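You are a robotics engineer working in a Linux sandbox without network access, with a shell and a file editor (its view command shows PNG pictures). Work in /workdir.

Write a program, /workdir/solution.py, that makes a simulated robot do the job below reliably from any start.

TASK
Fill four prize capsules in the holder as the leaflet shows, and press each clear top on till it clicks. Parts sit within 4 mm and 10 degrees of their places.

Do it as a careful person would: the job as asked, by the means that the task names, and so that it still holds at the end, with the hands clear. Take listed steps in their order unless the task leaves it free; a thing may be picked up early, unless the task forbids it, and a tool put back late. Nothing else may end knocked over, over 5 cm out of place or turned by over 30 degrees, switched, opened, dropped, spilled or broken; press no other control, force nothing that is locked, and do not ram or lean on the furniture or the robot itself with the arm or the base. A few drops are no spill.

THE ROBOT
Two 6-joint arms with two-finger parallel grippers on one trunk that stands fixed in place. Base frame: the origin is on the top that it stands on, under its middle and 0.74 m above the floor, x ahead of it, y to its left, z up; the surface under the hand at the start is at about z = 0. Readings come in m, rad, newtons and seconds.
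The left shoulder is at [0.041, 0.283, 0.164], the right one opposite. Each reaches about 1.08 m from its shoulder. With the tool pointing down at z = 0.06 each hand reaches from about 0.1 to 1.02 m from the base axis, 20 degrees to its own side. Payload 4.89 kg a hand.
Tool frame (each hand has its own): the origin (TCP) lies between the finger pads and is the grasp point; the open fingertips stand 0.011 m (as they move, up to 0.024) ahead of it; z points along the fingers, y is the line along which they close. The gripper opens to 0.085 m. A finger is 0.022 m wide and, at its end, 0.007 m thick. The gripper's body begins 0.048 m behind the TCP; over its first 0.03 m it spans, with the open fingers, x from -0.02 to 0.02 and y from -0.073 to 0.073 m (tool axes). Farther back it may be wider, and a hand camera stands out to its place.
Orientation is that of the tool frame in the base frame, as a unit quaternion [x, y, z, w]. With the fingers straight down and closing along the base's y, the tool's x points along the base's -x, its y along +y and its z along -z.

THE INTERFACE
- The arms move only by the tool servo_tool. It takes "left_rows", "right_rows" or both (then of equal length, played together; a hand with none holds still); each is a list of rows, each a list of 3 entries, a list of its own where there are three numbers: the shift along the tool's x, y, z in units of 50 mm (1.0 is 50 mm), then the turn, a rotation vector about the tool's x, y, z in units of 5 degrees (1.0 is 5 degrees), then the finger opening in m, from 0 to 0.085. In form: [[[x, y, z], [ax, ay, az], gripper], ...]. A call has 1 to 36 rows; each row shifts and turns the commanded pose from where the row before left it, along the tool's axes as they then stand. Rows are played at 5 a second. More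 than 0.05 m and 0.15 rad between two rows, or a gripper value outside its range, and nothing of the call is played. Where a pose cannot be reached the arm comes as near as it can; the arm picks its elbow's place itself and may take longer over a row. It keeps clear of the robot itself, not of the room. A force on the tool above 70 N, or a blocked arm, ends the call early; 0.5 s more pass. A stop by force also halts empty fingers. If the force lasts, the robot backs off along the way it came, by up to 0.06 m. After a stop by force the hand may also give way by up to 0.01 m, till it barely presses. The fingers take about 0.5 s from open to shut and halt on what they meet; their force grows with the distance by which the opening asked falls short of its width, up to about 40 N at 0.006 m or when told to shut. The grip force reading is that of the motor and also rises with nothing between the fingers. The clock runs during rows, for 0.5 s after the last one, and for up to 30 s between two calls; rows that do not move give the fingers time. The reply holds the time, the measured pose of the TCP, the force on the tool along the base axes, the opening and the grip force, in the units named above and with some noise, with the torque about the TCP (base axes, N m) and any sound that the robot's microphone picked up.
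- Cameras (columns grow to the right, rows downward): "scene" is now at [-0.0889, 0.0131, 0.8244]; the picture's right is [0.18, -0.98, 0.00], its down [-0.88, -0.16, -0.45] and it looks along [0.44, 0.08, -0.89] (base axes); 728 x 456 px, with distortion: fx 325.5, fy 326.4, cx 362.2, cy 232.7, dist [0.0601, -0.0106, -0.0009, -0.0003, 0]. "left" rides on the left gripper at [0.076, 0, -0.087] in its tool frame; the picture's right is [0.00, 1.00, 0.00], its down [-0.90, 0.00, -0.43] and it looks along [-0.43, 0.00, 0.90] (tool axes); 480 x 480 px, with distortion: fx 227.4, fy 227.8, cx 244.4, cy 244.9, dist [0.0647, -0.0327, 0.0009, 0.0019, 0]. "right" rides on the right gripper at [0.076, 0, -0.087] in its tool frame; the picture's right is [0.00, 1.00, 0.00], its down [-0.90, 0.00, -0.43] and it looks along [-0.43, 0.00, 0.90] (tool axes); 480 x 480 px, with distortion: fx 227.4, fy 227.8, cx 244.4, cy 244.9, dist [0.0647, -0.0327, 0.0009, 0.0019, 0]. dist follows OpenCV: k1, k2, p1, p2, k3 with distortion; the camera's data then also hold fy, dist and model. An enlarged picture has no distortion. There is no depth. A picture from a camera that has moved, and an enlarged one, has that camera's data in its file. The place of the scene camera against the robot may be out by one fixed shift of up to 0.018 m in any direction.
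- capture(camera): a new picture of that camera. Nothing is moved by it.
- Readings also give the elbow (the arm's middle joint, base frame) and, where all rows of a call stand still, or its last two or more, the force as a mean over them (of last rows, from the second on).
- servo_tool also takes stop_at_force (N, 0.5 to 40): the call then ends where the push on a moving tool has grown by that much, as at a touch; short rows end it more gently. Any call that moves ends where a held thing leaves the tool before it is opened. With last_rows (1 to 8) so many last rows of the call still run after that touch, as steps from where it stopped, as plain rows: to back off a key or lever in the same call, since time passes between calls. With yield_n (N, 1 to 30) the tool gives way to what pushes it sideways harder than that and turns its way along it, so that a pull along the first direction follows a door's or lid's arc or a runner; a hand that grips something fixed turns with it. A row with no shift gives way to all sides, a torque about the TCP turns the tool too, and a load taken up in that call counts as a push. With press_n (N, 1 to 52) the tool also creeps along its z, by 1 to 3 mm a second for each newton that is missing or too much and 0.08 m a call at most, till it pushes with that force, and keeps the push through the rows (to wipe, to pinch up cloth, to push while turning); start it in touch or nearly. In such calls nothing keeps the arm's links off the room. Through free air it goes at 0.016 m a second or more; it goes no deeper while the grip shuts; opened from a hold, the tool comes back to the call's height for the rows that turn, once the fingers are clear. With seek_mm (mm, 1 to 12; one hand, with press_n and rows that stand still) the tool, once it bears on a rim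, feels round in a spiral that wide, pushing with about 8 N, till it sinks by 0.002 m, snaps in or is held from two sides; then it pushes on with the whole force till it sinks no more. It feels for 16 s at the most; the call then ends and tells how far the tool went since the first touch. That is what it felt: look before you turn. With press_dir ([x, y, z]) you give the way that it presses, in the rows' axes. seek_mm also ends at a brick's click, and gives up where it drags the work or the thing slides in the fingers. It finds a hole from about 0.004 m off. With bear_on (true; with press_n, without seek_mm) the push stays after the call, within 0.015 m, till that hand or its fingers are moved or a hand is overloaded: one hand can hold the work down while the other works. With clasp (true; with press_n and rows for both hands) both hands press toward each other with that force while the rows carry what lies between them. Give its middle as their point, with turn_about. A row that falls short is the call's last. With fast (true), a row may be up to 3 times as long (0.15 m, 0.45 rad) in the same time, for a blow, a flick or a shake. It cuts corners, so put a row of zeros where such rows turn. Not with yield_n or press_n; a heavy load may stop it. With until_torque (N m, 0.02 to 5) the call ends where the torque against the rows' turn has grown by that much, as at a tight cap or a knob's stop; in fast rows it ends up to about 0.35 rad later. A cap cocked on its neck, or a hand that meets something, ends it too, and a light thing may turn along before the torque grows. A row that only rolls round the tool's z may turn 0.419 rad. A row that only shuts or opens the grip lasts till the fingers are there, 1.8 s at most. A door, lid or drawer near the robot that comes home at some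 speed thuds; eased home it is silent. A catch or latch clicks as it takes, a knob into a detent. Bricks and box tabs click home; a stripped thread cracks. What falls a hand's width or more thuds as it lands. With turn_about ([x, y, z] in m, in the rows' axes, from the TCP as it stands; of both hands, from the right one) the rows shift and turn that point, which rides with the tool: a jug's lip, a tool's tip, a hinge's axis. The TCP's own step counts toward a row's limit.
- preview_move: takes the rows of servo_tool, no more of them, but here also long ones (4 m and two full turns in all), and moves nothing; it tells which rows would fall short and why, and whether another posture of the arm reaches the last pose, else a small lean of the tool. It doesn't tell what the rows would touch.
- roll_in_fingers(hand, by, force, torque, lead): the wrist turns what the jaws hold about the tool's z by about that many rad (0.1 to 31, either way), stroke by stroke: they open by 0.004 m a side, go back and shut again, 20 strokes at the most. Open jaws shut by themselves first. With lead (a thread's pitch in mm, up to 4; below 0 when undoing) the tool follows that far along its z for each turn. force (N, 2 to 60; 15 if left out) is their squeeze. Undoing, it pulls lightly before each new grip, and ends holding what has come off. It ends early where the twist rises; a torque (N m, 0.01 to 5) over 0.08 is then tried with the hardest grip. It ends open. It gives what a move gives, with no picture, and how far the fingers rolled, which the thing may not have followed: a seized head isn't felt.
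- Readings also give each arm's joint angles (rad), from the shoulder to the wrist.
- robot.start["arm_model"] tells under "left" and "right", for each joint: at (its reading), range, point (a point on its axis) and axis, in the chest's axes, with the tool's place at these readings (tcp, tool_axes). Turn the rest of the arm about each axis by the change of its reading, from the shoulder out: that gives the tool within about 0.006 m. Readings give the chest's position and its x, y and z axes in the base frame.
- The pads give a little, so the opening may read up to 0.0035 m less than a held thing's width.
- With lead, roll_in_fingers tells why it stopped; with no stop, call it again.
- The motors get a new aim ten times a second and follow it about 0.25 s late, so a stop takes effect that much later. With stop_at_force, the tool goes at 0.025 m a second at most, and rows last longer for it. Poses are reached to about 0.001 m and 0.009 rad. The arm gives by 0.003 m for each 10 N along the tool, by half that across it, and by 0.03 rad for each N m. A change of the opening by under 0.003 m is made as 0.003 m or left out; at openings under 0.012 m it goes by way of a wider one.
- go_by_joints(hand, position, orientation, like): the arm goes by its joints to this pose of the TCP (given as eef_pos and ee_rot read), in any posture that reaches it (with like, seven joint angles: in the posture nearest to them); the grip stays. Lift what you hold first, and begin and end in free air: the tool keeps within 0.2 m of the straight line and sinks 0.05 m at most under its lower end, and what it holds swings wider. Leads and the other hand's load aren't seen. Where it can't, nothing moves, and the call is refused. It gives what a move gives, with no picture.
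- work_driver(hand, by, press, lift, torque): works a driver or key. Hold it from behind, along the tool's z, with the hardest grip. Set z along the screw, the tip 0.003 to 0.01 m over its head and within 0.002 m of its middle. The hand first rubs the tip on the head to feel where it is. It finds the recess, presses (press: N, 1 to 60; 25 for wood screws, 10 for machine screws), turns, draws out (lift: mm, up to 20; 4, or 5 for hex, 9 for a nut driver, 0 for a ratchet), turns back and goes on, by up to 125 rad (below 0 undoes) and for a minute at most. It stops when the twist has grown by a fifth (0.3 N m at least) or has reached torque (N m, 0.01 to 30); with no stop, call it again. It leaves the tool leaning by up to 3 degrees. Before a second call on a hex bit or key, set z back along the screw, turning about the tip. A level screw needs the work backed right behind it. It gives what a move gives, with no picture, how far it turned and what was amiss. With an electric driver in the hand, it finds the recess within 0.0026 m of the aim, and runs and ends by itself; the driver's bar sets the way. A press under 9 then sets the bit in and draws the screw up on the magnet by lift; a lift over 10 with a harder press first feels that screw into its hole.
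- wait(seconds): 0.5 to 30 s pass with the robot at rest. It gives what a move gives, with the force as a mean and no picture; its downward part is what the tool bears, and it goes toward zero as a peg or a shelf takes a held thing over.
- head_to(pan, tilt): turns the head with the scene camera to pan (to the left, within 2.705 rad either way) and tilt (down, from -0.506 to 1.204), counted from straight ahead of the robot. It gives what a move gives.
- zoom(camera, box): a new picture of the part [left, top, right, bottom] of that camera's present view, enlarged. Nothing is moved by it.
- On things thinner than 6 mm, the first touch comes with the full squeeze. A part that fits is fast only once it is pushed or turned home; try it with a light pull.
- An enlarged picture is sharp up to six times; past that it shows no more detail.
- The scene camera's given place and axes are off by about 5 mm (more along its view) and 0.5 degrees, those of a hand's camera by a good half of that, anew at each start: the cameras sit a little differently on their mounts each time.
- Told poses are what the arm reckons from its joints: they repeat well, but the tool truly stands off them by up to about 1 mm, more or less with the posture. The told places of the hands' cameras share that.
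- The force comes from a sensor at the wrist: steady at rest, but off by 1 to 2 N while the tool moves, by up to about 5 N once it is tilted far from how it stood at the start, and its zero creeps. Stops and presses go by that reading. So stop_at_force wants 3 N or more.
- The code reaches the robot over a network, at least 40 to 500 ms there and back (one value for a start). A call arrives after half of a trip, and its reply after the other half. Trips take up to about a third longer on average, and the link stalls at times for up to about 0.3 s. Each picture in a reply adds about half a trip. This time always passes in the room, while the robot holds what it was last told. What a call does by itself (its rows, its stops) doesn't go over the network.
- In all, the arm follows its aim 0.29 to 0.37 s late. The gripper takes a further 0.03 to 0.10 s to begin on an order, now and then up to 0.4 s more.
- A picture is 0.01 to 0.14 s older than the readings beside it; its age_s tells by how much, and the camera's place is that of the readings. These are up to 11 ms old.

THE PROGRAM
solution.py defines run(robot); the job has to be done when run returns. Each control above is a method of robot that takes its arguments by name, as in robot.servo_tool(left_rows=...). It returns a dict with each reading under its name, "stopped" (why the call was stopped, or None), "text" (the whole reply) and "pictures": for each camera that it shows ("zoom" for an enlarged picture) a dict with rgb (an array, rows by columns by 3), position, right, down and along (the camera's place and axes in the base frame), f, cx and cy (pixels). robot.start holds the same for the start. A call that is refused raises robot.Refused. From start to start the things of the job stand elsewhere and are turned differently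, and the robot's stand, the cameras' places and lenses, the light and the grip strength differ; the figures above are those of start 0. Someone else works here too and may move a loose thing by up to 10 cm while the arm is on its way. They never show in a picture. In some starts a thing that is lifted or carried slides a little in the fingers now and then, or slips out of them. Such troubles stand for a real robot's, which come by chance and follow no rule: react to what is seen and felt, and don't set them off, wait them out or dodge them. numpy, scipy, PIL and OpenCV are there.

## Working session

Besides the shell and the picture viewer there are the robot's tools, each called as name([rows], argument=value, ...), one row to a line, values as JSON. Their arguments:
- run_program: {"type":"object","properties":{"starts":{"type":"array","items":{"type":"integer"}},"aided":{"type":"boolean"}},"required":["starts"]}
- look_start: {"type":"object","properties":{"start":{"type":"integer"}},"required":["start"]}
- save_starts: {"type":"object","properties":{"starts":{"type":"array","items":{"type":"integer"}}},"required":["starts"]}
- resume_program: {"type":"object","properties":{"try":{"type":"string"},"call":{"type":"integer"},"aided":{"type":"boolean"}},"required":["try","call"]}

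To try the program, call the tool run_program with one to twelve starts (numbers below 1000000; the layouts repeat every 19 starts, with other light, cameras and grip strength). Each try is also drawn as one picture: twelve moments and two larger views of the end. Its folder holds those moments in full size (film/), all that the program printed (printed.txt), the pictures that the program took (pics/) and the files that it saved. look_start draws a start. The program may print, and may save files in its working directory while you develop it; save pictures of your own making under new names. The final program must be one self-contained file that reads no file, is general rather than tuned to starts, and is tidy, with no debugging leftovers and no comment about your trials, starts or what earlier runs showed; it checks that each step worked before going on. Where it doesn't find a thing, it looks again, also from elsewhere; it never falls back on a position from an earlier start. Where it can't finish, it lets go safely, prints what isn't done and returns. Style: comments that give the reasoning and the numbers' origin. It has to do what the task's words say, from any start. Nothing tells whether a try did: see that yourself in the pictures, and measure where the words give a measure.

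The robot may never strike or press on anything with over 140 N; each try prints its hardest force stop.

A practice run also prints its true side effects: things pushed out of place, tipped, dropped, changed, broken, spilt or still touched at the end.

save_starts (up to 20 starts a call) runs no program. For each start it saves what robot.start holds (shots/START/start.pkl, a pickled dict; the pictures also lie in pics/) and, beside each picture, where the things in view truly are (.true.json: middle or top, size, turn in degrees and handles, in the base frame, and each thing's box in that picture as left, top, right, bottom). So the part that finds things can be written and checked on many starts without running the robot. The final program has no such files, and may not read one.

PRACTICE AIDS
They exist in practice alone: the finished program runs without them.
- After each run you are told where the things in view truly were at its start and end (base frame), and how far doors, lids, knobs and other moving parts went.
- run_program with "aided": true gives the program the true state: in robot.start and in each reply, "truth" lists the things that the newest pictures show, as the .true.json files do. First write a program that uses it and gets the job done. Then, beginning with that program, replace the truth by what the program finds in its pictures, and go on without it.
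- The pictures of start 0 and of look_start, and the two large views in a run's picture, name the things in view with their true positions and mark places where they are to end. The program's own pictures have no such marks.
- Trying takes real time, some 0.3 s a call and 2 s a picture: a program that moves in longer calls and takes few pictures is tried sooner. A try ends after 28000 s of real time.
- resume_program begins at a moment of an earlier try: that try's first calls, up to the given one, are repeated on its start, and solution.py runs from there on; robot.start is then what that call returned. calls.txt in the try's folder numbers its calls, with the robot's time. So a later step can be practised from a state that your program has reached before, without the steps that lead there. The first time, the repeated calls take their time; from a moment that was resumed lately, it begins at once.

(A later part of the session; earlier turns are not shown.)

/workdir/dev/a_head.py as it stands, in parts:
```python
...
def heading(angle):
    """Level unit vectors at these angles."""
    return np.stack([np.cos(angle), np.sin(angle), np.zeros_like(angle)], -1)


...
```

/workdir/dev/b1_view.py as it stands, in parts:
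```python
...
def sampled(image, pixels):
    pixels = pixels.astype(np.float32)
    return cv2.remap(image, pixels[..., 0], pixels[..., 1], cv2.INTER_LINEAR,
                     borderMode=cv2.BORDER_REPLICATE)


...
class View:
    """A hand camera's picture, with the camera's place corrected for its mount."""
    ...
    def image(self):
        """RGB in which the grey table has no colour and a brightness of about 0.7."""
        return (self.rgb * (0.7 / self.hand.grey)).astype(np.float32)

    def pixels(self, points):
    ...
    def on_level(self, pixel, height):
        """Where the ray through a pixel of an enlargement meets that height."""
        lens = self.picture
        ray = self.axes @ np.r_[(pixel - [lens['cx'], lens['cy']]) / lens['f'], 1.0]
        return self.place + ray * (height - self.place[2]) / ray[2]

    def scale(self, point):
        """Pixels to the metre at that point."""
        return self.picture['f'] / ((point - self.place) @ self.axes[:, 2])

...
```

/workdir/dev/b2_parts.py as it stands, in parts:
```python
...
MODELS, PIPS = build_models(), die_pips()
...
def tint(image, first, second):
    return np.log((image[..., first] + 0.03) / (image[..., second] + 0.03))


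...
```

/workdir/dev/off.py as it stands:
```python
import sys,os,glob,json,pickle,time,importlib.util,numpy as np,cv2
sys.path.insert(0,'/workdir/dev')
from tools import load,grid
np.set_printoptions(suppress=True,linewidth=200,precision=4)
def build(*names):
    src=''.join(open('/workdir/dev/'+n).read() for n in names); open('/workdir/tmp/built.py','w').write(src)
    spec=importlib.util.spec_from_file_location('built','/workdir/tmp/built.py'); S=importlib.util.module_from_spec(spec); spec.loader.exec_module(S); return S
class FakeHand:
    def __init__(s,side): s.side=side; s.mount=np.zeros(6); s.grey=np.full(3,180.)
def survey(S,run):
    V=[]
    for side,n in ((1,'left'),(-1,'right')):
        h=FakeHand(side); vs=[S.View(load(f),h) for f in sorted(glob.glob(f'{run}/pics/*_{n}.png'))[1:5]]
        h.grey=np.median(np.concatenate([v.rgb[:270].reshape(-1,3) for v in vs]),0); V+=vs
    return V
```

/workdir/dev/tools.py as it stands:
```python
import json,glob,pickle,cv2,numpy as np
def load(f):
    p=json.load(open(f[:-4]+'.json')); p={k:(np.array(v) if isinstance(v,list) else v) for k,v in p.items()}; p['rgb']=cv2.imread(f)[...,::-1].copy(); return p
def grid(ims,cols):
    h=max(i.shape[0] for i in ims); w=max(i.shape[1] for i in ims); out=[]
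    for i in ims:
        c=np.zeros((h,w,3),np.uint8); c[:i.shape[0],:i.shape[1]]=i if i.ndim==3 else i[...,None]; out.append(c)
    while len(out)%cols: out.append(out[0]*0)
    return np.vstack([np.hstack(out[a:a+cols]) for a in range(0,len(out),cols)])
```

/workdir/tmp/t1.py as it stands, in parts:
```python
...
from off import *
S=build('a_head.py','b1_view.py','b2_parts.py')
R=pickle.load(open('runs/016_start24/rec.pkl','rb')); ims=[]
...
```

```bash
cd /workdir; cat dev/x_exp1.py dev/x_exp2.py; ls runs/016_start24 runs/016_start24/pics | head -80; ls shots; python3 -c "
import pickle
L=pickle.load(open('tmp/layouts.pkl','rb'))
print(type(L))
k=list(L)[0] if isinstance(L,dict) else 0
print(k, L[k])
"
```

```text
CELL=0.0015
GX,GY=np.meshgrid(np.arange(-0.1,0.64,CELL),np.arange(-0.62,0.62,CELL),indexing='ij')
def from_above(view,h):
    px=view.pixels(np.stack([GX,GY,0*GX+h],-1))
    return sampled(view.image(),px), view.inside(px)&(px[...,1]<275)
def find_holder(views):
    best=(1,None)
    r=np.hypot(*np.mgrid[-25:26,-25:26])*CELL
    ann=(r>.018)&(r<.027); hole=r<.012; out=(r>.033)&(r<.037)
    k=(ann/ann.sum()-.6*hole/hole.sum()-.6*out/out.sum()).astype(np.float32)
    P={c:[] for c in RINGS}
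    for v in views:
        im,ok=from_above(v,.012)
        for c in RINGS:
            s=cv2.filter2D((likeness(im,c)*ok).astype(np.float32),-1,k)
            pk=np.argwhere((s>.45)&(s==cv2.dilate(s,np.ones((21,21)))))
            P[c]+=[(s[tuple(p)],GX[tuple(p)]+1j*GY[tuple(p)]) for p in pk]
    P=[[q for _,q in sorted(P[c],key=lambda a:-a[0])[:6]] for c in RINGS]
    m=np.array([a+1j*b for a,b in RINGS.values()])
    for q in itertools.product(*P):
        q=np.array(q); c=q.mean(); a=np.angle(((q-c)*m.conj()).sum()); e=abs(q-c-m*np.exp(1j*a)).max()
        if e<best[0]: best=(e,np.array([c.real,c.imag,a]))
    print('holder',best); return best[1]
class Table:
    def __init__(s,robot):
        s.robot=robot; s.holder=None; s.leaflet=None; s.posts={}
        s.hands=[Hand(robot,n,s) for n in ('left','right')]
        for h in s.hands: h.grey=np.full(3,180.)
    def to_leaflet(s,P):
        if s.leaflet is None: return np.ones(P.shape[:-1])
        L=(P-[s.leaflet[0],s.leaflet[1],0])@about_z(s.leaflet[2])
        return np.max([-.808*L[...,0]+.589*L[...,2],abs(L[...,1])-.21,L[...,2]-.265],0)
    def to_things(s,P,ignore):
        d=[np.ones(P.shape[:-1])]+[to_post(P,*p) for k,p in s.posts.items() if k not in ignore]
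        if s.holder is not None and 'holder' not in ignore:
            L=(P-[s.holder[0],s.holder[1],0])@about_z(s.holder[2]); d.append(to_box(L,np.zeros(3),[.083,.083,.008]))
            d+=[to_post(L,np.array(p),RING_OUTSIDE,RING_TOP) for p in RINGS.values()]
        return np.min(d,0)
def sight(beta,dist): return CAMERA_PLACE+dist*np.array([-np.sin(beta),0,np.cos(beta)])
import pickle
LOG=[]
def truth_of(hand):
    r=hand.robot.capture(camera=hand.name); t=r['truth']; return t['things'] if isinstance(t,dict) else t
def best_pose(hand,cands,gap,ignore=(),cost=None):
    cands=np.array(cands); room=hand.room(cands,gap,ignore)
    sc=np.minimum(room,.006)-.0005*abs(cands[:,3]-hand.pose[3])-.004*abs(cands[:,4])
    sc[room<0]=-9
    return (cands[sc.argmax()] if sc.max()>-9 else None)
def setup(robot):
    T=Table(robot); views=[]; TR={}
    for h in T.hands: h.play(np.array([.36,h.side*.4,.36,0,0]))
    for h in T.hands: h.park()
    for h in T.hands:
        for p in ([.3,.4,.24,0,.45],[.47,.38,.27,0,.2],[.44,.1,.27,0,.2],[.24,.14,.24,0,.45]):
            h.travel(np.array(p)*[1,h.side,1,1,1]); r=robot.capture(camera=h.name); v=View(r['pictures'][h.name],h); views.append(v)
            t=r['truth']; t=t['things'] if isinstance(t,dict) else t
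            for a in t: TR[(a['name'],tuple(a['centre']))]=a
        h.grey=np.median(np.concatenate([v.rgb[:270].reshape(-1,3) for v in views[-4:]]),0); h.park()
    T.holder=find_holder(views); TR=list(TR.values())
    for i,a in enumerate(TR):
        if a['name']=='leaflet': y=np.radians(a['yaw']+90); T.leaflet=np.r_[np.array(a['centre'][:2])-.0965*heading(y)[:2],y]
        else: T.posts[i]=(np.array(a['centre']),a['size'][0]/2*1.05,a['foot_top_z'][1])
    for i,a in enumerate(TR):
        if 'cup' in a['name']:
            sc={c:0 for c in RINGS}
            for v in views:
                px=v.pixels(np.array(a['centre'])+turned_body((.02,.008)))
                if v.inside(px).all() and px[:,1].max()<275:
                    for c in RINGS: sc[c]+=sampled(likeness(v.image(),c),px[None]).mean()
            a['colour']=max(sc,key=sc.get)
    return T,TR
def calibrate(T,h):
    vs=[]; mid=np.r_[T.holder[:2],.01]
    for yaw in (-1.3,0,1.3,2.4):
        c=[pose_with(sight(.17,.19),mid,h.side*(yaw-.5+d),p) for d in (0,-.3,.3,-.6,.6) for p in (0,.2,-.2,.4)]
        ok=h.room(np.array(c),.085)>0
        if not ok.any(): continue
        h.travel(c[ok.argmax()],gap=.085); vs.append(h.look(mid,.088))
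    h.holder,h.mount,share=fit_holder(vs,T.holder); print(h.name,'cal',len(vs),np.round(h.holder,4),np.round(h.mount*1e3,1),round(share,2))
def use(T,side):
    h=T.hands[side<0]; T.hands[side>0].park()
    if h.holder is None: calibrate(T,h)
    return h
def get(h,name,near):
    t=[t for t in truth_of(h) if name in t['name']]; t.sort(key=lambda t:np.hypot(*(np.array(t['centre'][:2])-near[:2]))); return t[0]
YAWS=np.radians(np.arange(-270,271,10))
def run(robot):
    T,TR=setup(robot); t0=0
    for i,a in enumerate(TR):
        if 'cup' not in a['name']: continue
        c=np.array(a['centre']); h=use(T,1 if c[1]>-.1 else -1)
        for k in range(2):
            g=best_pose(h,[pose_with(np.array([0,0,.008]),np.r_[c[:2],.021],y,p) for y in YAWS for p in (0,.25,-.25,.5,-.5)],.064,(i,))
            h.travel(backed(g,.05),gap=.064); c=np.array(get(h,'cup',c)['centre'])
        h.look(c,.035)
        print(a['colour'],np.round(g,3),h.land(g)); h.set_gap(.047); print('gap',h.gap,h.squeeze); local=(np.r_[c[:2],0]-h.place)@h.axes
        del T.posts[i]; h.play(raised(h.pose,.045),step=.015); h.load=np.r_[local-[0,0,.014],.026]
        ring=ring_middle(h.holder,a['colour'])
        p=best_pose(h,[pose_with(local,ring+.04*UP,y,g[4]) for y in YAWS],.064); h.travel(p); h.look(ring+.055*UP,.035); h.load=None
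        print(' land',h.land(raised(p,-.0395)),h.force); h.set_gap(.062); h.withdraw(.05); t=get(h,'cup',ring); h.look(ring+.02*UP,.035)
        print(' cup',np.round((t['centre']-ring)*1e3,1),t['tilt']); T.posts[a['colour']]=(ring,.025,.036)
    for name in ('heart','dice','star','flower'):
        i,a=[(i,a) for i,a in enumerate(TR) if name in a['name']][0]; c=np.array(a['centre']); h=use(T,1 if c[1]>0 else -1)
        colour=PRIZES['die' if name=='dice' else name]; ring=ring_middle(h.holder,colour); H=a['size'][2]
        n={'heart':2,'dice':4}.get(name,10); goal=h.holder[2]-np.pi/2
        def state():
            t=get(h,name[:3],ring); e=(np.array(t['centre'])-ring)*[1,1,0]; dy=wrapped(np.radians(t['yaw'])-goal)
            print('   ',name,'off',np.round(e[:2]*1e3,1),'yaw',round(np.degrees(dy),1),'tilt',t['tilt'],t['foot_top_z']); return e,dy,t
        for k in range(3):
            yaw=np.radians(a['yaw']); turn=wrapped(goal-yaw); C=[]
            for y in yaw+np.arange(-2*n,2*n)*2*np.pi/n:
                if abs(y)>5: continue
                g=np.r_[c[:2],H-.006+fingertip(.021),y,0]
                for tt in (turn,turn-2*np.pi,turn+2*np.pi):
                    if h.room(np.r_[ring[:2],.062,y+tt,0],.03,(colour,))[0]>0 and h.room(g,.034,(i,))[0]>0: C.append((abs(tt)+abs(y-h.pose[3]),g,tt))
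            if not C: break
            _,g,tt=min(C,key=lambda c:c[0]); h.travel(backed(g,.04),gap=.034); a=get(h,name[:3],c); c=np.array(a['centre'])
        if not C: print(name,'no grip'); continue
        h.look(c,.025); h.land(g); h.set_gap(.017 if name!='dice' else .014); gap=h.gap; print(name,'gap',gap,h.squeeze); local=(np.r_[c[:2],0]-h.place)@h.axes
        del T.posts[i]; h.play(raised(h.pose,.04),step=.01); h.load=np.r_[local-[0,0,.008],.013]
        p=pose_with(local,np.r_[ring[:2],.0375-(H-.006)],g[3]+tt); h.travel(raised(p,.018)); h.look(np.r_[ring[:2],.052],.025); h.load=None
        print('  land',h.land(p),h.force,h.gap); h.set_gap(gap+.008)
        view=best_pose(h,[pose_with(sight(.1,.13),ring+.02*UP,y) for y in YAWS],.04); h.withdraw(.02); h.travel(view,gap=.04); e,dy,t=state(); h.look(ring+.02*UP,.027)
        if name=='dice': continue
        for k in range(3):
            # press and drag
            want=-e if k!=1 else heading(np.array(1.0))*.003-e; wt=-dy if k!=1 else -dy+.3
            mv=want*min(1,.004/max(length(want),1e-9)); y=h.pose[3]
            a0=np.r_[(ring-mv/2)[:2],.027+fingertip(0),y,0]; h.travel(raised(a0,.02),gap=0.0); h.land(raised(a0,.003)); f0=h.force[2]
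            st=h.play(raised(a0,-.003),step=.0007,stop_at_force=3); print('    touch',st is not None,round(h.place[2]-fingertip(0),4),np.round(h.force,1),f0); p0=h.place.copy()
            h.play(h.pose+np.r_[mv[:2],0,wt,0],step=.002 ); print('    drag',np.round(mv[:2]*1e3,1),round(np.degrees(wt)),'went',np.round((h.place-p0)*1e3,1),np.round(h.force,1))
            h.play(raised(h.pose,.025),step=.005); h.travel(view,gap=.04); e,dy,t=state(); h.look(ring+.02*UP,.027)
    for h in T.hands: h.park()
def grip_pose(mid,low,yaw,pitch,gap,h):
    t=np.tan(abs(pitch))+1e-6; s=(min(h/t,.022/np.cos(pitch)-h*t)-h*t)/2; sg=1 if pitch>=0 else -1
    return pose_with(np.array([-sg*.011,0,fingertip(gap)]),np.r_[mid[:2],low]+sg*s*heading(np.array(yaw)),yaw,pitch)
def run(robot):
    T,TR=setup(robot)
    for s in (1,-1): use(T,s)
    REC=[]
    def snap(h,tag,pt,r):
        v=h.look(pt,r); t=h.last['truth']; REC.append((tag,h.name,h.mount,h.grey,v.picture,t['things'] if isinstance(t,dict) else t)); return REC[-1][-1]
    z0=robot.zoom
    def zoom(**k):
        r=z0(**k)
        for h in T.hands: h.last=r
        return r
    robot.zoom=zoom
    def near(t,name,c): return min([a for a in t if name in a['name']],key=lambda a:np.hypot(*(np.array(a['centre'][:2])-c[:2])))
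    def view(h,tag,c,yaw,beta,r=.03,pit=0,dist=.15):
        C=np.array([pose_with(sight(beta,dist),c,y,pit) for y in (yaw,yaw-2*np.pi,yaw+2*np.pi)]); ok=h.room(C,.05)>0
        if ok.any(): h.travel(C[ok.argmax()],gap=.05); return snap(h,tag,c,r)
    h=use(T,-1); L=T.leaflet; o=np.r_[L[:2],0]; ex=-heading(np.array(L[2]+np.pi/2)); up=.589*heading(np.array(L[2]))+.808*UP
    for u,v,r in ((.15,.06,.055),(.035,.19,.05),(.04,.25,.03),(.02,.06,.06)):
        c=o+u*ex+v*up; h.travel(pose_with(sight(.3,.19),c,0,-.55),gap=.085); snap(h,'leaf',c,r)
    try:
      for name in ('dice','flower','star','heart'):
        i,a=[(i,a) for i,a in enumerate(TR) if name in a['name']][0]; c=np.array(a['centre']); h=use(T,1 if c[1]>0 else -1); del T.posts[i]
        for rnd in range(2):
            for k in range(4):
                t=view(h,name,c,np.radians(a['yaw'])+k*np.pi/2+.3,(.6,.2,.45,.05)[k] if name!='dice' else .65)
                if t: b=near(t,name[:3],c); c=np.array(b['centre'])
            a=b; print(name,a['centre'],a['yaw'],a['tilt'])
            if rnd: break
            for y in np.radians(a['yaw'])+np.arange(-4,4)*np.pi+(0 if name=='dice' else np.pi/2):
                g=pose_with(np.array([0,0,fingertip(.021)-.001]),c+.002*UP,y,.75); p=pose_with(np.array([0,0,fingertip(.021)-.001]),np.r_[c[:2],.0155],y,-.55)
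                if (h.room(np.array([g,p]),.036)>0).all(): break
            else: print('no roll'); break
            h.travel(backed(g,.04),gap=.036); print(h.land(g)); h.set_gap(.015); print(h.gap); h.play(raised(h.pose,.02),step=.01); h.play(raised(p,.02),step=.01)
            print(h.land(raised(p,-.003)),h.place[2]-p[2]); h.set_gap(.036); h.withdraw(.04)
      for i,a in enumerate(TR):
        if 'top' in a['name']:
            c=np.array(a['centre']); h=use(T,1 if c[1]>0 else -1)
            for k in range(2): view(h,'top',c,h.side*(-.5+1.5*k),(.45,.2)[k],.045)
    except Trouble as e: print(e)
    pickle.dump(REC,open('rec.pkl','wb'))
runs/016_start24:
calls.txt
film
film.png
pics
printed.txt
rec.pkl
solution.py

runs/016_start24/pics:
000_left.json
000_left.png
000_right.json
000_right.png
000_scene.json
000_scene.png
008_left.json
008_left.png
011_left.json
011_left.png
013_left.json
013_left.png
016_left.json
016_left.png
020_right.json
020_right.png
022_right.json
022_right.png
025_right.json
025_right.png
027_right.json
027_right.png
032_zoom.json
032_zoom.png
034_zoom.json
034_zoom.png
037_zoom.json
037_zoom.png
040_zoom.json
040_zoom.png
045_zoom.json
045_zoom.png
047_zoom.json
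047_zoom.png
050_zoom.json
050_zoom.png
053_zoom.json
053_zoom.png
056_zoom.json
056_zoom.png
058_zoom.json
058_zoom.png
061_zoom.json
061_zoom.png
063_zoom.json
063_zoom.png
067_zoom.json
067_zoom.png
070_zoom.json
070_zoom.png
074_zoom.json
074_zoom.png
076_zoom.json
076_zoom.png
079_zoom.json
079_zoom.png
081_zoom.json
081_zoom.png
085_zoom.json
085_zoom.png
087_zoom.json
087_zoom.png
107_zoom.json
107_zoom.png
110_zoom.json
110_zoom.png
113_zoom.json
113_zoom.png
116_zoom.json
116_zoom.png
0
1
10
11
12
13
14
15
16
17
18
2
3
4
5
6
7
8
9
<class 'dict'>
0 [{'name': 'capsule cup', 'centre': [0.014, 0.16, 0.014], 'size': [0.05, 0.05, 0.028], 'yaw': 38.0, 'tilt': 0, 'foot_top_z': [0.0, 0.028]}, {'name': 'dice prize', 'centre': [0.258, 0.254, 0.009], 'size': [0.018, 0.018, 0.018], 'yaw': 103.0, 'tilt': 0, 'foot_top_z': [0.0, 0.018]}, {'name': 'capsule cup', 'centre': [0.251, 0.148, 0.014], 'size': [0.05, 0.05, 0.028], 'yaw': -159.0, 'tilt': 0, 'foot_top_z': [0.0, 0.028]}, {'name': 'heart prize', 'centre': [0.346, -0.197, 0.008], 'size': [0.023, 0.021, 0.015], 'yaw': 144.0, 'tilt': 0, 'foot_top_z': [0.0, 0.015], 'box': [259, 40, 277, 65]}, {'name': 'capsule cup', 'centre': [0.326, 0.294, 0.014], 'size': [0.05, 0.05, 0.028], 'yaw': -175.0, 'tilt': 0, 'foot_top_z': [0.0, 0.028]}, {'name': 'flower prize', 'centre': [0.159, 0.264, 0.008], 'size': [0.022, 0.021, 0.015], 'yaw': 149.0, 'tilt': 0, 'foot_top_z': [0.0, 0.015]}, {'name': 'capsule cup', 'centre': [0.368, 0.214, 0.014], 'size': [0.05, 0.05, 0.028], 'yaw': -165.0, 'tilt': 0, 'foot_top_z': [0.0, 0.028]}, {'name': 'star prize', 'centre': [0.296, -0.173, 0.008], 'size': [0.023, 0.022, 0.015], 'yaw': 168.0, 'tilt': 0, 'foot_top_z': [0.0, 0.015], 'box': [281, -14, 304, 16]}, {'name': 'capsule top', 'centre': [0.363, 0.094, 0.014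], 'size': [0.051, 0.051, 0.027], 'yaw': 176.0, 'tilt': 0, 'foot_top_z': [0.0, 0.027], 'box': [465, 48, 515, 98]}, {'name': 'capsule top', 'centre': [0.149, -0.266, 0.014], 'size': [0.051, 0.051, 0.027], 'yaw': -32.0, 'tilt': 0, 'foot_top_z': [0.0, 0.027]}, {'name': 'capsule top', 'centre': [0.216, -0.165, 0.014], 'size': [0.051, 0.051, 0.027], 'yaw': 127.0, 'tilt': 0, 'foot_top_z': [0.0, 0.027]}, {'name': 'capsule top', 'centre': [0.285, -0.274, 0.014], 'size': [0.051, 0.051, 0.027], 'yaw': 176.0, 'tilt': 0, 'foot_top_z': [0.0, 0.027], 'box': [184, -27, 229, 21]}, {'name': 'leaflet', 'centre': [0.525, 0.01, 0.133], 'size': [0.42, 0.193, 0.265], 'yaw': -91.0, 'tilt': 0, 'foot_top_z': [0.0, 0.265], 'box': [259, 125, 517, 357]}, {'name': 'twine reel', 'centre': [0.57, -0.48, 0.03], 'size': [0.072, 0.072, 0.06], 'yaw': -100.0, 'tilt': 0, 'foot_top_z': [0.0, 0.06], 'box': [50, 200, 121, 254]}, {'name': 'twine reel', 'centre': [0.57, 0.48, 0.03], 'size': [0.072, 0.072, 0.06], 'yaw': 180.0, 'tilt': 0, 'foot_top_z': [0.0, 0.06]}]
```

View /workdir/start0/pics/000_scene.png

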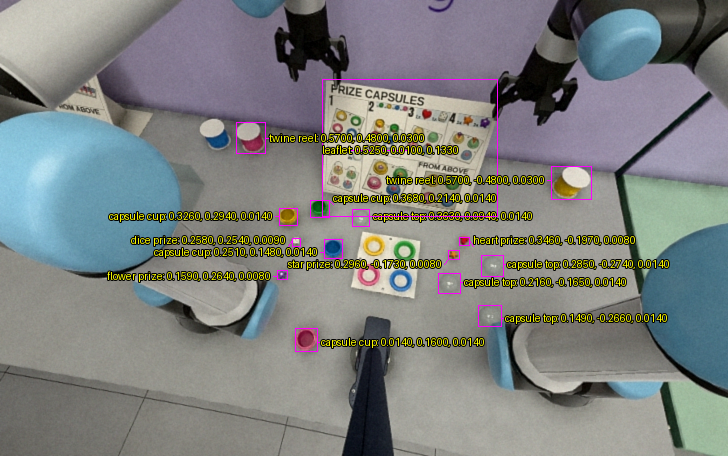

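View /workdir/tmp/leaf.png

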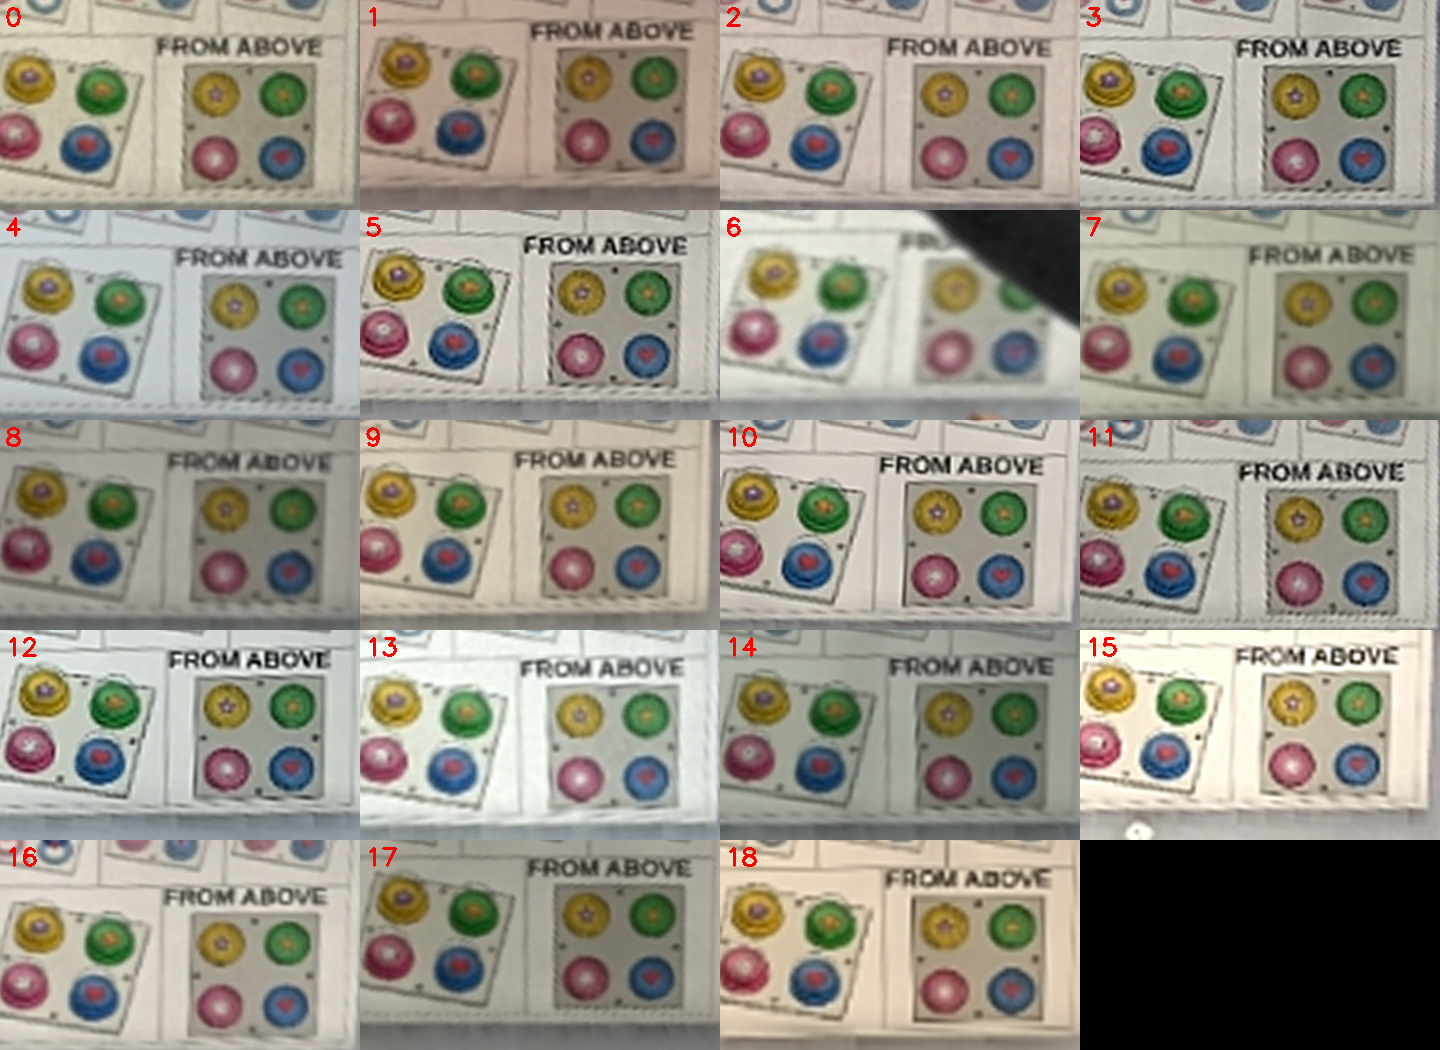

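View /workdir/tmp/a.png

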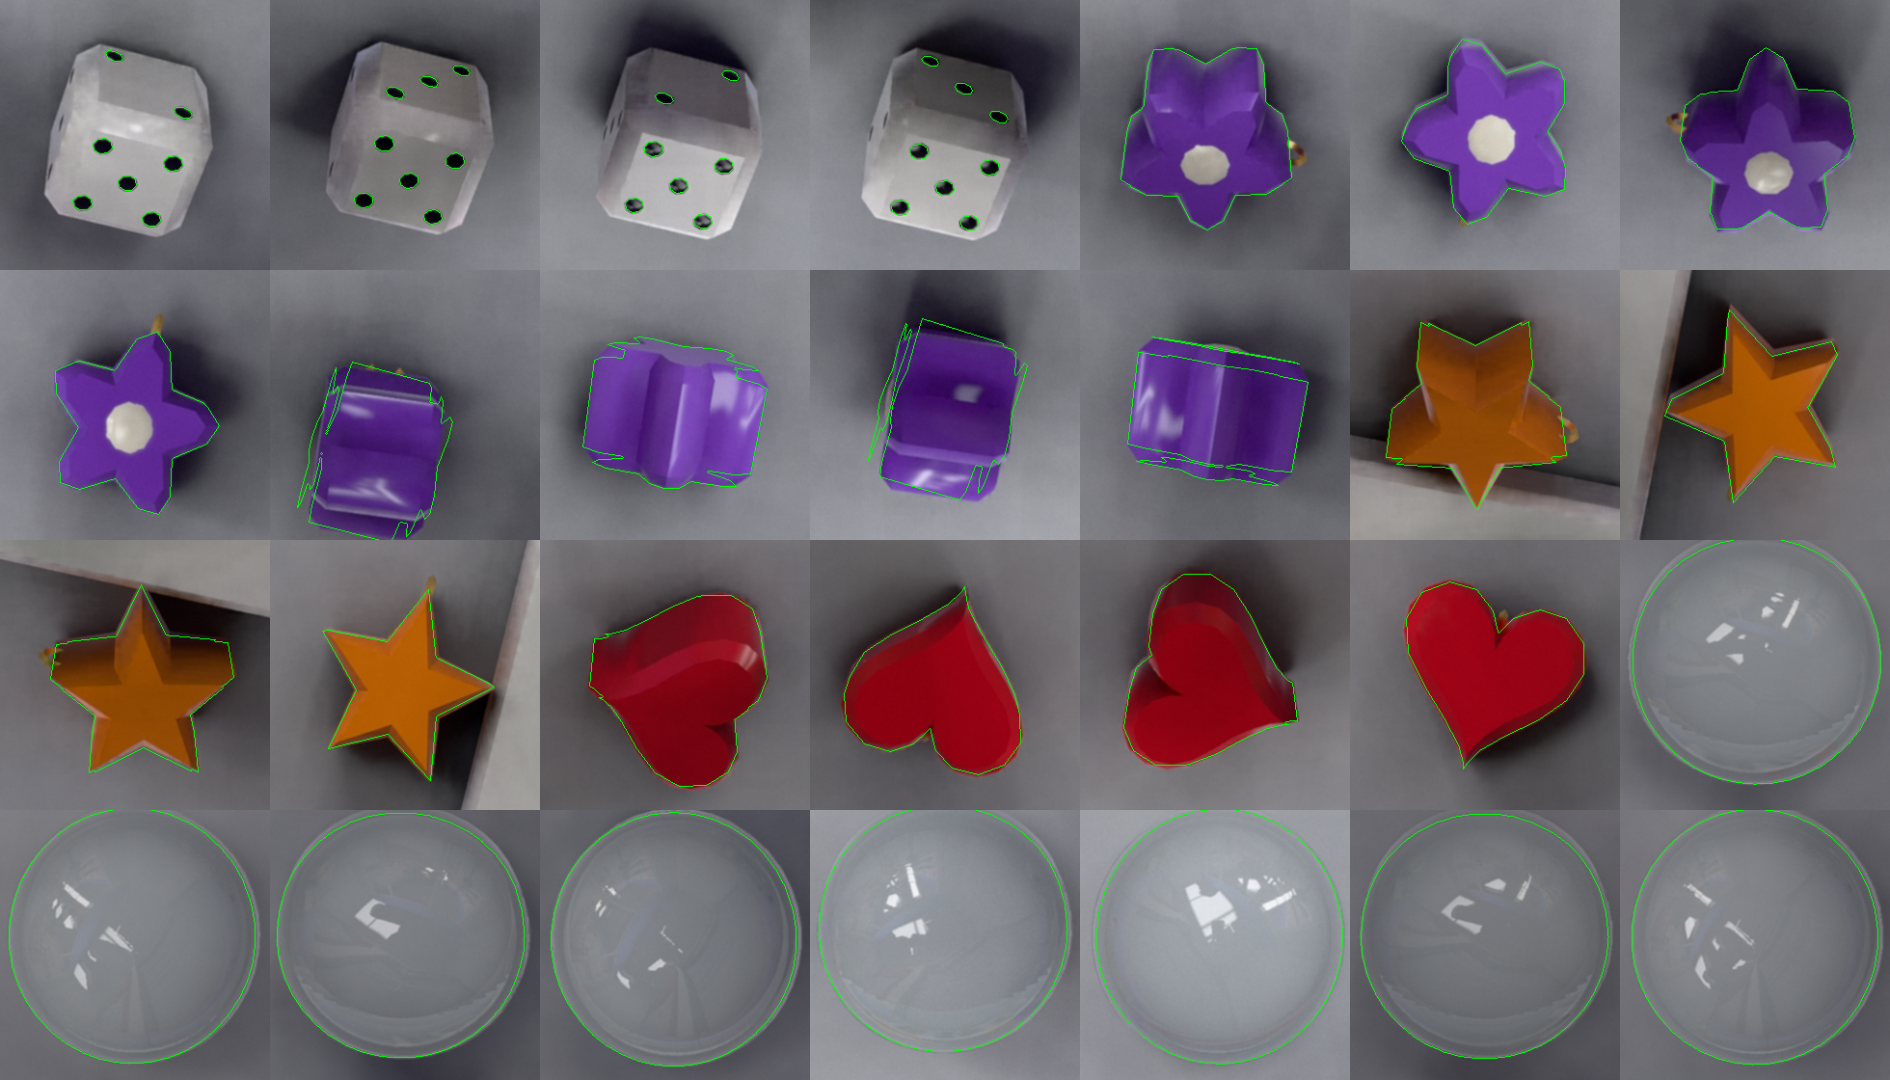

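```bash
cd /workdir; cat > tmp/t2.py <<'E'
import sys; sys.path.insert(0,'dev')
from off import *
S=build('a_head.py','b1_view.py','b2_parts.py')
rows=[]
for run in ('016_start24','016_start26','017_start26'):
  try: R=pickle.load(open(f'runs/{run}/rec.pkl','rb'))
  except Exception as e: print(run,e); continue
  for tag,side,mount,grey,pic,tr in R:
    if tag!='top': continue
    h=FakeHand(1); h.mount=mount; h.grey=grey; v=S.View(pic,h)
    mid=v.on_level(np.array([240,240.]),.01); t=min([a for a in tr if tag in a['name']],key=lambda a:np.hypot(*(a['centre'][:2]-mid[:2])))
    c=np.r_[t['centre'][:2],.0135]; print(run,t['centre'],pic['rgb'].shape,v.scale(c))
    px=v.pixels(c+S.MODELS['top'].points); W=S.heading(np.arange(240)*np.pi/120)[:,:2]; rim=px[(px@W.T).argmax(0)]
    st=np.linspace(-.005,.004,91)*v.scale(c)
    strip=S.sampled(v.image(),rim[None]+st[:,None,None]*W[None])
    m=np.median(strip); a=np.clip((strip/m-1)*2.5+.5,0,1)*255
    tt=S.tint(cv2.GaussianBlur(strip,(0,0),1.5),1,0); b=np.clip(tt/.05*255+60,0,255)
    a=np.hstack([a[...,::-1],np.repeat(b[...,None],3,2)]).astype(np.uint8); a[50,::6]=(0,0,255)
    rows.append(cv2.resize(a,None,fx=1.5,fy=1.5))
cv2.imwrite('tmp/a.png',grid(rows,2))
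E
python3 tmp/t2.py
```

```text
016_start24 [0.296, -0.141, 0.014] (480, 480, 3) 5320.481533196148
016_start24 [0.296, -0.141, 0.014] (480, 480, 3) 5287.896305377022
016_start24 [0.246, -0.281, 0.014] (480, 480, 3) 5313.11086057619
016_start24 [0.246, -0.281, 0.014] (480, 480, 3) 5265.774363118602
016_start24 [0.252, 0.192, 0.014] (480, 480, 3) 5311.895857663606
016_start24 [0.252, 0.192, 0.014] (480, 480, 3) 5285.139144568705
016_start24 [0.462, -0.25, 0.014] (480, 480, 3) 5314.682263559184
016_start24 [0.462, -0.25, 0.014] (480, 480, 3) 5281.381912880907
017_start26 [Errno 2] No such file or directory: 'runs/017_start26/rec.pkl'
```

View /workdir/tmp/a.png

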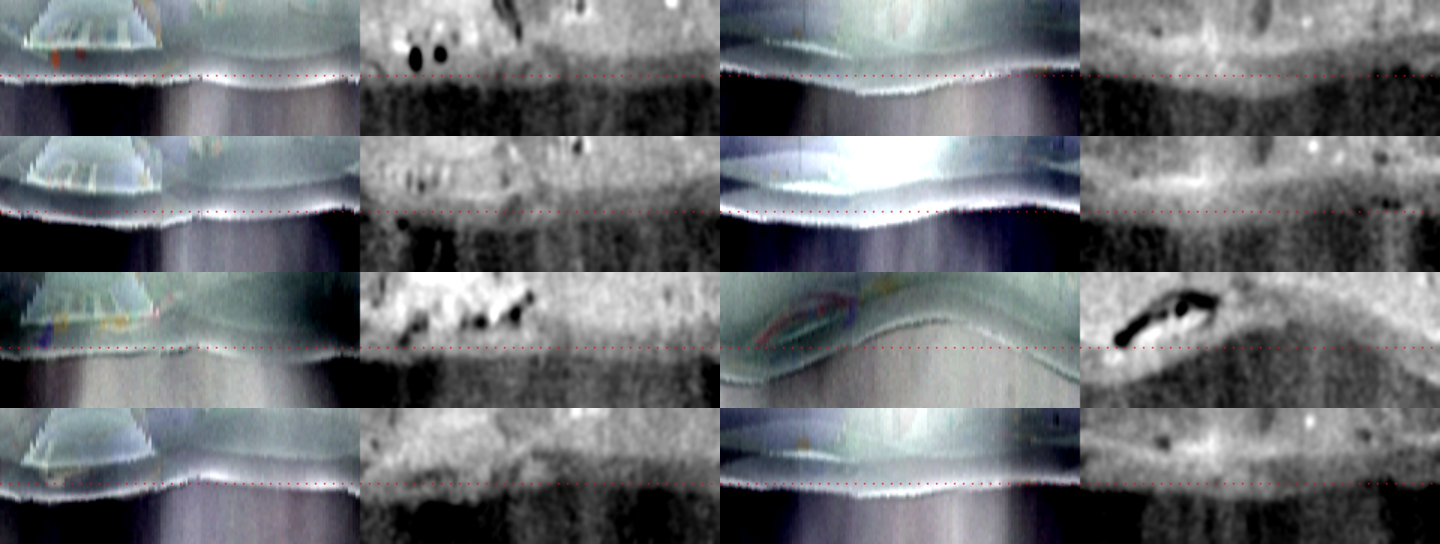

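```bash
cd /workdir; cat runs/016_start24/printed.txt | head -30; tail -30 runs/016_start24/calls.txt | cut -c1-250; python3 tmp/t1.py
```

```text
holder (np.float64(0.0010606601717808527), array([0.29075, 0.04975, 0.     ]))
left cal 4 [0.2892, 0.0506, -0.0025] [0.6, 1.7, -6.1, -0.2, 0.9, 2.3] 0.97
right cal 4 [0.2895, 0.0498, -0.0003] [-0.5, 1.3, -1.2, -0.7, -1.0, -0.5] 0.96
dice [0.316, 0.298, 0.009] 26.0 0
no roll
flower [0.319, 0.209, 0.008] 0.0 0
True
0.0207
True -0.00286481502847305
flower [0.325, 0.207, 0.009] 7.0 90
star [0.347, -0.044, 0.008] 86.0 0
no roll
heart [0.417, -0.049, 0.008] 54.0 0
no roll
97 251.3 s zoom
98 255.6 s servo_tool
99 256.1 s zoom
100 259.4 s servo_tool
101 259.9 s zoom
102 264.3 s servo_tool
103 264.7 s zoom
104 273.3 s servo_tool
105 275.0 s servo_tool
106 275.4 s zoom
107 279.8 s servo_tool
108 280.3 s zoom
109 283.4 s servo_tool
110 283.9 s zoom
111 288.1 s servo_tool
112 288.5 s zoom
113 292.7 s servo_tool
114 293.1 s zoom
115 297.9 s servo_tool
116 298.4 s zoom
117 302.3 s servo_tool
118 306.5 s servo_tool
119 306.9 s zoom
120 311.1 s servo_tool
121 311.5 s zoom
122 315.7 s servo_tool
123 319.6 s servo_tool
124 320.1 s zoom
125 324.2 s servo_tool
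126 324.7 s zoom
die 0 [-0.4  0.5] 0.3 True 0.56 | tumbled 0.4 [-0.5  0.5  0. ] 0.22 
die 0 [-0.4  0.4] 0.2 True 0.37 | tumbled 0.25 [-0.3  0.4  0. ] 0.2 
die 0 [-0.7  0. ] 0.8 True 0.26 | tumbled 0.18 [6.6 0.6 0. ] 0.21 
die 0 [-0.1  0.1] 1.6 True 0.26 | tumbled 0.16 [-0.5  7.7  0. ] 0.2 
flower 0 [-0.9 -0.9] -0.3 True 0.88 | tumbled 0.79 [-2.  -1.4  1.4] 0.05 True
flower 0 [-1.4 -0.5] -71.6 False 0.84 | tumbled 0.67 [-1.3 -1.3  1.4] 0.05 True
flower 0 [-1.2 -0.9] -0.1 True 0.83 | tumbled 0.76 [ 0.6 -0.4  1.4] 0.05 True
flower 0 [-0.8 -1.1] -0.4 True 0.81 | tumbled 0.62 [-0.8  0.2  1.4] 0.05 True
flower 90 [0.5 2.4] -71.8 False 0.74 | tumbled 0.84 [-0.4  0.7  0.4] 0.06 False
flower 90 [-0.6  2.2] -66.8 False 0.72 | tumbled 0.9 [-0.5  0.8  0.4] 0.05 False
flower 90 [-0.8 -0.9] -36.3 False 0.75 | tumbled 0.83 [0.1 1.2 0.4] 0.05 False
flower 90 [-0.  -1.1] -33.2 False 0.69 | tumbled 0.83 [-0.2  0.3  0.4] 0.06 False
star 0 [ 0.5 -0.4] -144.1 False 0.9 | tumbled 0.81 [ 0.6 -1.7  1.7] 0.05 
star 0 [-0.2 -0.3] 0.2 True 0.91 | tumbled 0.63 [0.7 0.6 1.7] 0.05 
star 0 [ 0.4 -0.7] -0.3 True 0.87 | tumbled 0.67 [0.4 0.2 1.7] 0.05 
star 0 [ 0.5 -0.6] 0.0 True 0.93 | tumbled 0.59 [0.7 0.7 1.7] 0.05 
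heart 0 [-0.1  0.1] -0.2 True 0.96 | tumbled 0.88 [-0.4  1.  -0.9] 0.14 
heart 0 [-0.2  0.3] 1.5 True 0.95 | tumbled 0.78 [-1.   0.5 -0.9] 0.15 
heart 0 [-0.2  0.2] -0.3 True 0.94 | tumbled 0.79 [-1.4  2.5 -0.9] 0.15 
heart 0 [-0.2  0.2] 0.7 True 0.93 | tumbled 0.75 [-2.7  2.4  2.3] 0.13 
top [([0.2, 0.3], 0.75), ([-4.4, -4.0], 0.6), ([0.3, 0.6], 0.58), ([-4.9, -4.0], 0.5)] 0.03
top [([-0.5, -1.4], 0.74), ([-0.7, -1.3], 0.58), ([-0.8, -1.2], 0.83), ([-0.9, -0.8], 0.2)] 0.04
top [([1.0, -0.2], 0.8), ([-4.1, -3.4], 0.64), ([1.4, -0.1], 0.53), ([-4.7, -3.5], 0.47)] 0.04
top [([0.2, -1.6], 0.75), ([0.3, -0.6], 0.59), ([-0.2, -1.2], 0.77), ([0.0, -0.2], 0.28)] 0.04
top [([-0.1, -0.4], 0.87), ([-8.5, 1.2], 0.72), ([0.4, -0.2], 0.57), ([-9.7, 1.8], 0.3)] 0.04
top [([-1.1, 2.1], 0.86), ([-5.8, 0.1], 0.7), ([-1.2, 2.3], 0.75), ([-6.3, 0.7], 0.45)] 0.04
top [([1.2, 1.0], 0.67), ([-2.9, -3.0], 0.53), ([1.3, 0.8], 0.5), ([-2.9, -3.1], 0.42)] 0.04
top [([-0.2, -1.2], 0.6), ([-1.3, -1.7], 0.47), ([-0.5, -0.8], 0.82), ([-2.0, -0.9], 0.23)] 0.04
```

```bash
cd /workdir; cat > tmp/t3.py <<'E'
import sys; sys.path.insert(0,'dev')
from off import *
S=build('a_head.py','b1_view.py','b2_parts.py','c_move.py')
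R=pickle.load(open('runs/016_start24/rec.pkl','rb'))
ims=[]
for tag,side,mount,grey,pic,tr in R:
    if tag!='top': continue
    h=FakeHand(1); h.mount=mount*0; h.grey=grey; v=S.View(pic,h)
    mid=v.on_level(np.array([240,240.]),.01); t=min([a for a in tr if tag in a['name']],key=lambda a:np.hypot(*(a['centre'][:2]-mid[:2])))
    print(side,{k:pic[k] for k in pic if k not in('rgb',)}, t['centre'])
    ims.append(pic['rgb'][...,::-1])
cv2.imwrite('tmp/a.png',grid(ims,4))
E
python3 tmp/t3.py | cut -c1-420
```

```text
right {'position': array([ 0.2371, -0.1711,  0.1486]), 'right': array([-0.4743,  0.8804,  0.0024]), 'down': array([0.7939, 0.4265, 0.4334]), 'along': array([ 0.3806,  0.2074, -0.9012]), 'f': 806.9, 'cx': 245.3, 'cy': 248.4, 'age_s': 0.049} [0.296, -0.141, 0.014]
right {'position': array([ 0.2789, -0.116 ,  0.1597]), 'right': array([0.8437, 0.5367, 0.0006]), 'down': array([ 0.4846, -0.7623,  0.4289]), 'along': array([ 0.2306, -0.3615, -0.9034]), 'f': 773.5, 'cx': 235.1, 'cy': 438.2, 'age_s': 0.031} [0.296, -0.141, 0.014]
right {'position': array([ 0.1868, -0.312 ,  0.1485]), 'right': array([-0.4727,  0.8812,  0.0034]), 'down': array([0.7949, 0.4248, 0.4334]), 'along': array([ 0.3805,  0.2076, -0.9012]), 'f': 806.9, 'cx': 241.8, 'cy': 246.6, 'age_s': 0.022} [0.246, -0.281, 0.014]
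right {'position': array([ 0.2294, -0.2549,  0.1601]), 'right': array([ 0.8449,  0.5349, -0.0049]), 'down': array([ 0.4842, -0.7608,  0.432 ]), 'along': array([ 0.2274, -0.3673, -0.9019]), 'f': 773.0, 'cx': 234.9, 'cy': 439.7, 'age_s': 0.047} [0.246, -0.281, 0.014]
left {'position': array([0.1897, 0.2245, 0.1492]), 'right': array([ 0.4884,  0.8726, -0.0002]), 'down': array([ 0.7874, -0.4407,  0.431 ]), 'along': array([ 0.376 , -0.2107, -0.9024]), 'f': 843.9, 'cx': 230.9, 'cy': 228.7, 'age_s': 0.034} [0.252, 0.192, 0.014]
left {'position': array([0.2353, 0.1681, 0.1607]), 'right': array([-0.8384,  0.5451, -0.0032]), 'down': array([0.491 , 0.7577, 0.4298]), 'along': array([ 0.2367,  0.3586, -0.9029]), 'f': 801.1, 'cx': 240.1, 'cy': 445.4, 'age_s': 0.049} [0.252, 0.192, 0.014]
right {'position': array([ 0.4045, -0.2817,  0.1478]), 'right': array([-0.4747,  0.8802,  0.0008]), 'down': array([0.7939, 0.4277, 0.4322]), 'along': array([ 0.3801,  0.2058, -0.9018]), 'f': 801.1, 'cx': 232.9, 'cy': 248.5, 'age_s': 0.046} [0.462, -0.25, 0.014]
right {'position': array([ 0.4456, -0.225 ,  0.1602]), 'right': array([0.8443, 0.5358, 0.0004]), 'down': array([ 0.4833, -0.7617,  0.4316]), 'along': array([ 0.2316, -0.3642, -0.9021]), 'f': 773.5, 'cx': 238.4, 'cy': 444.8, 'age_s': 0.028} [0.462, -0.25, 0.014]
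```

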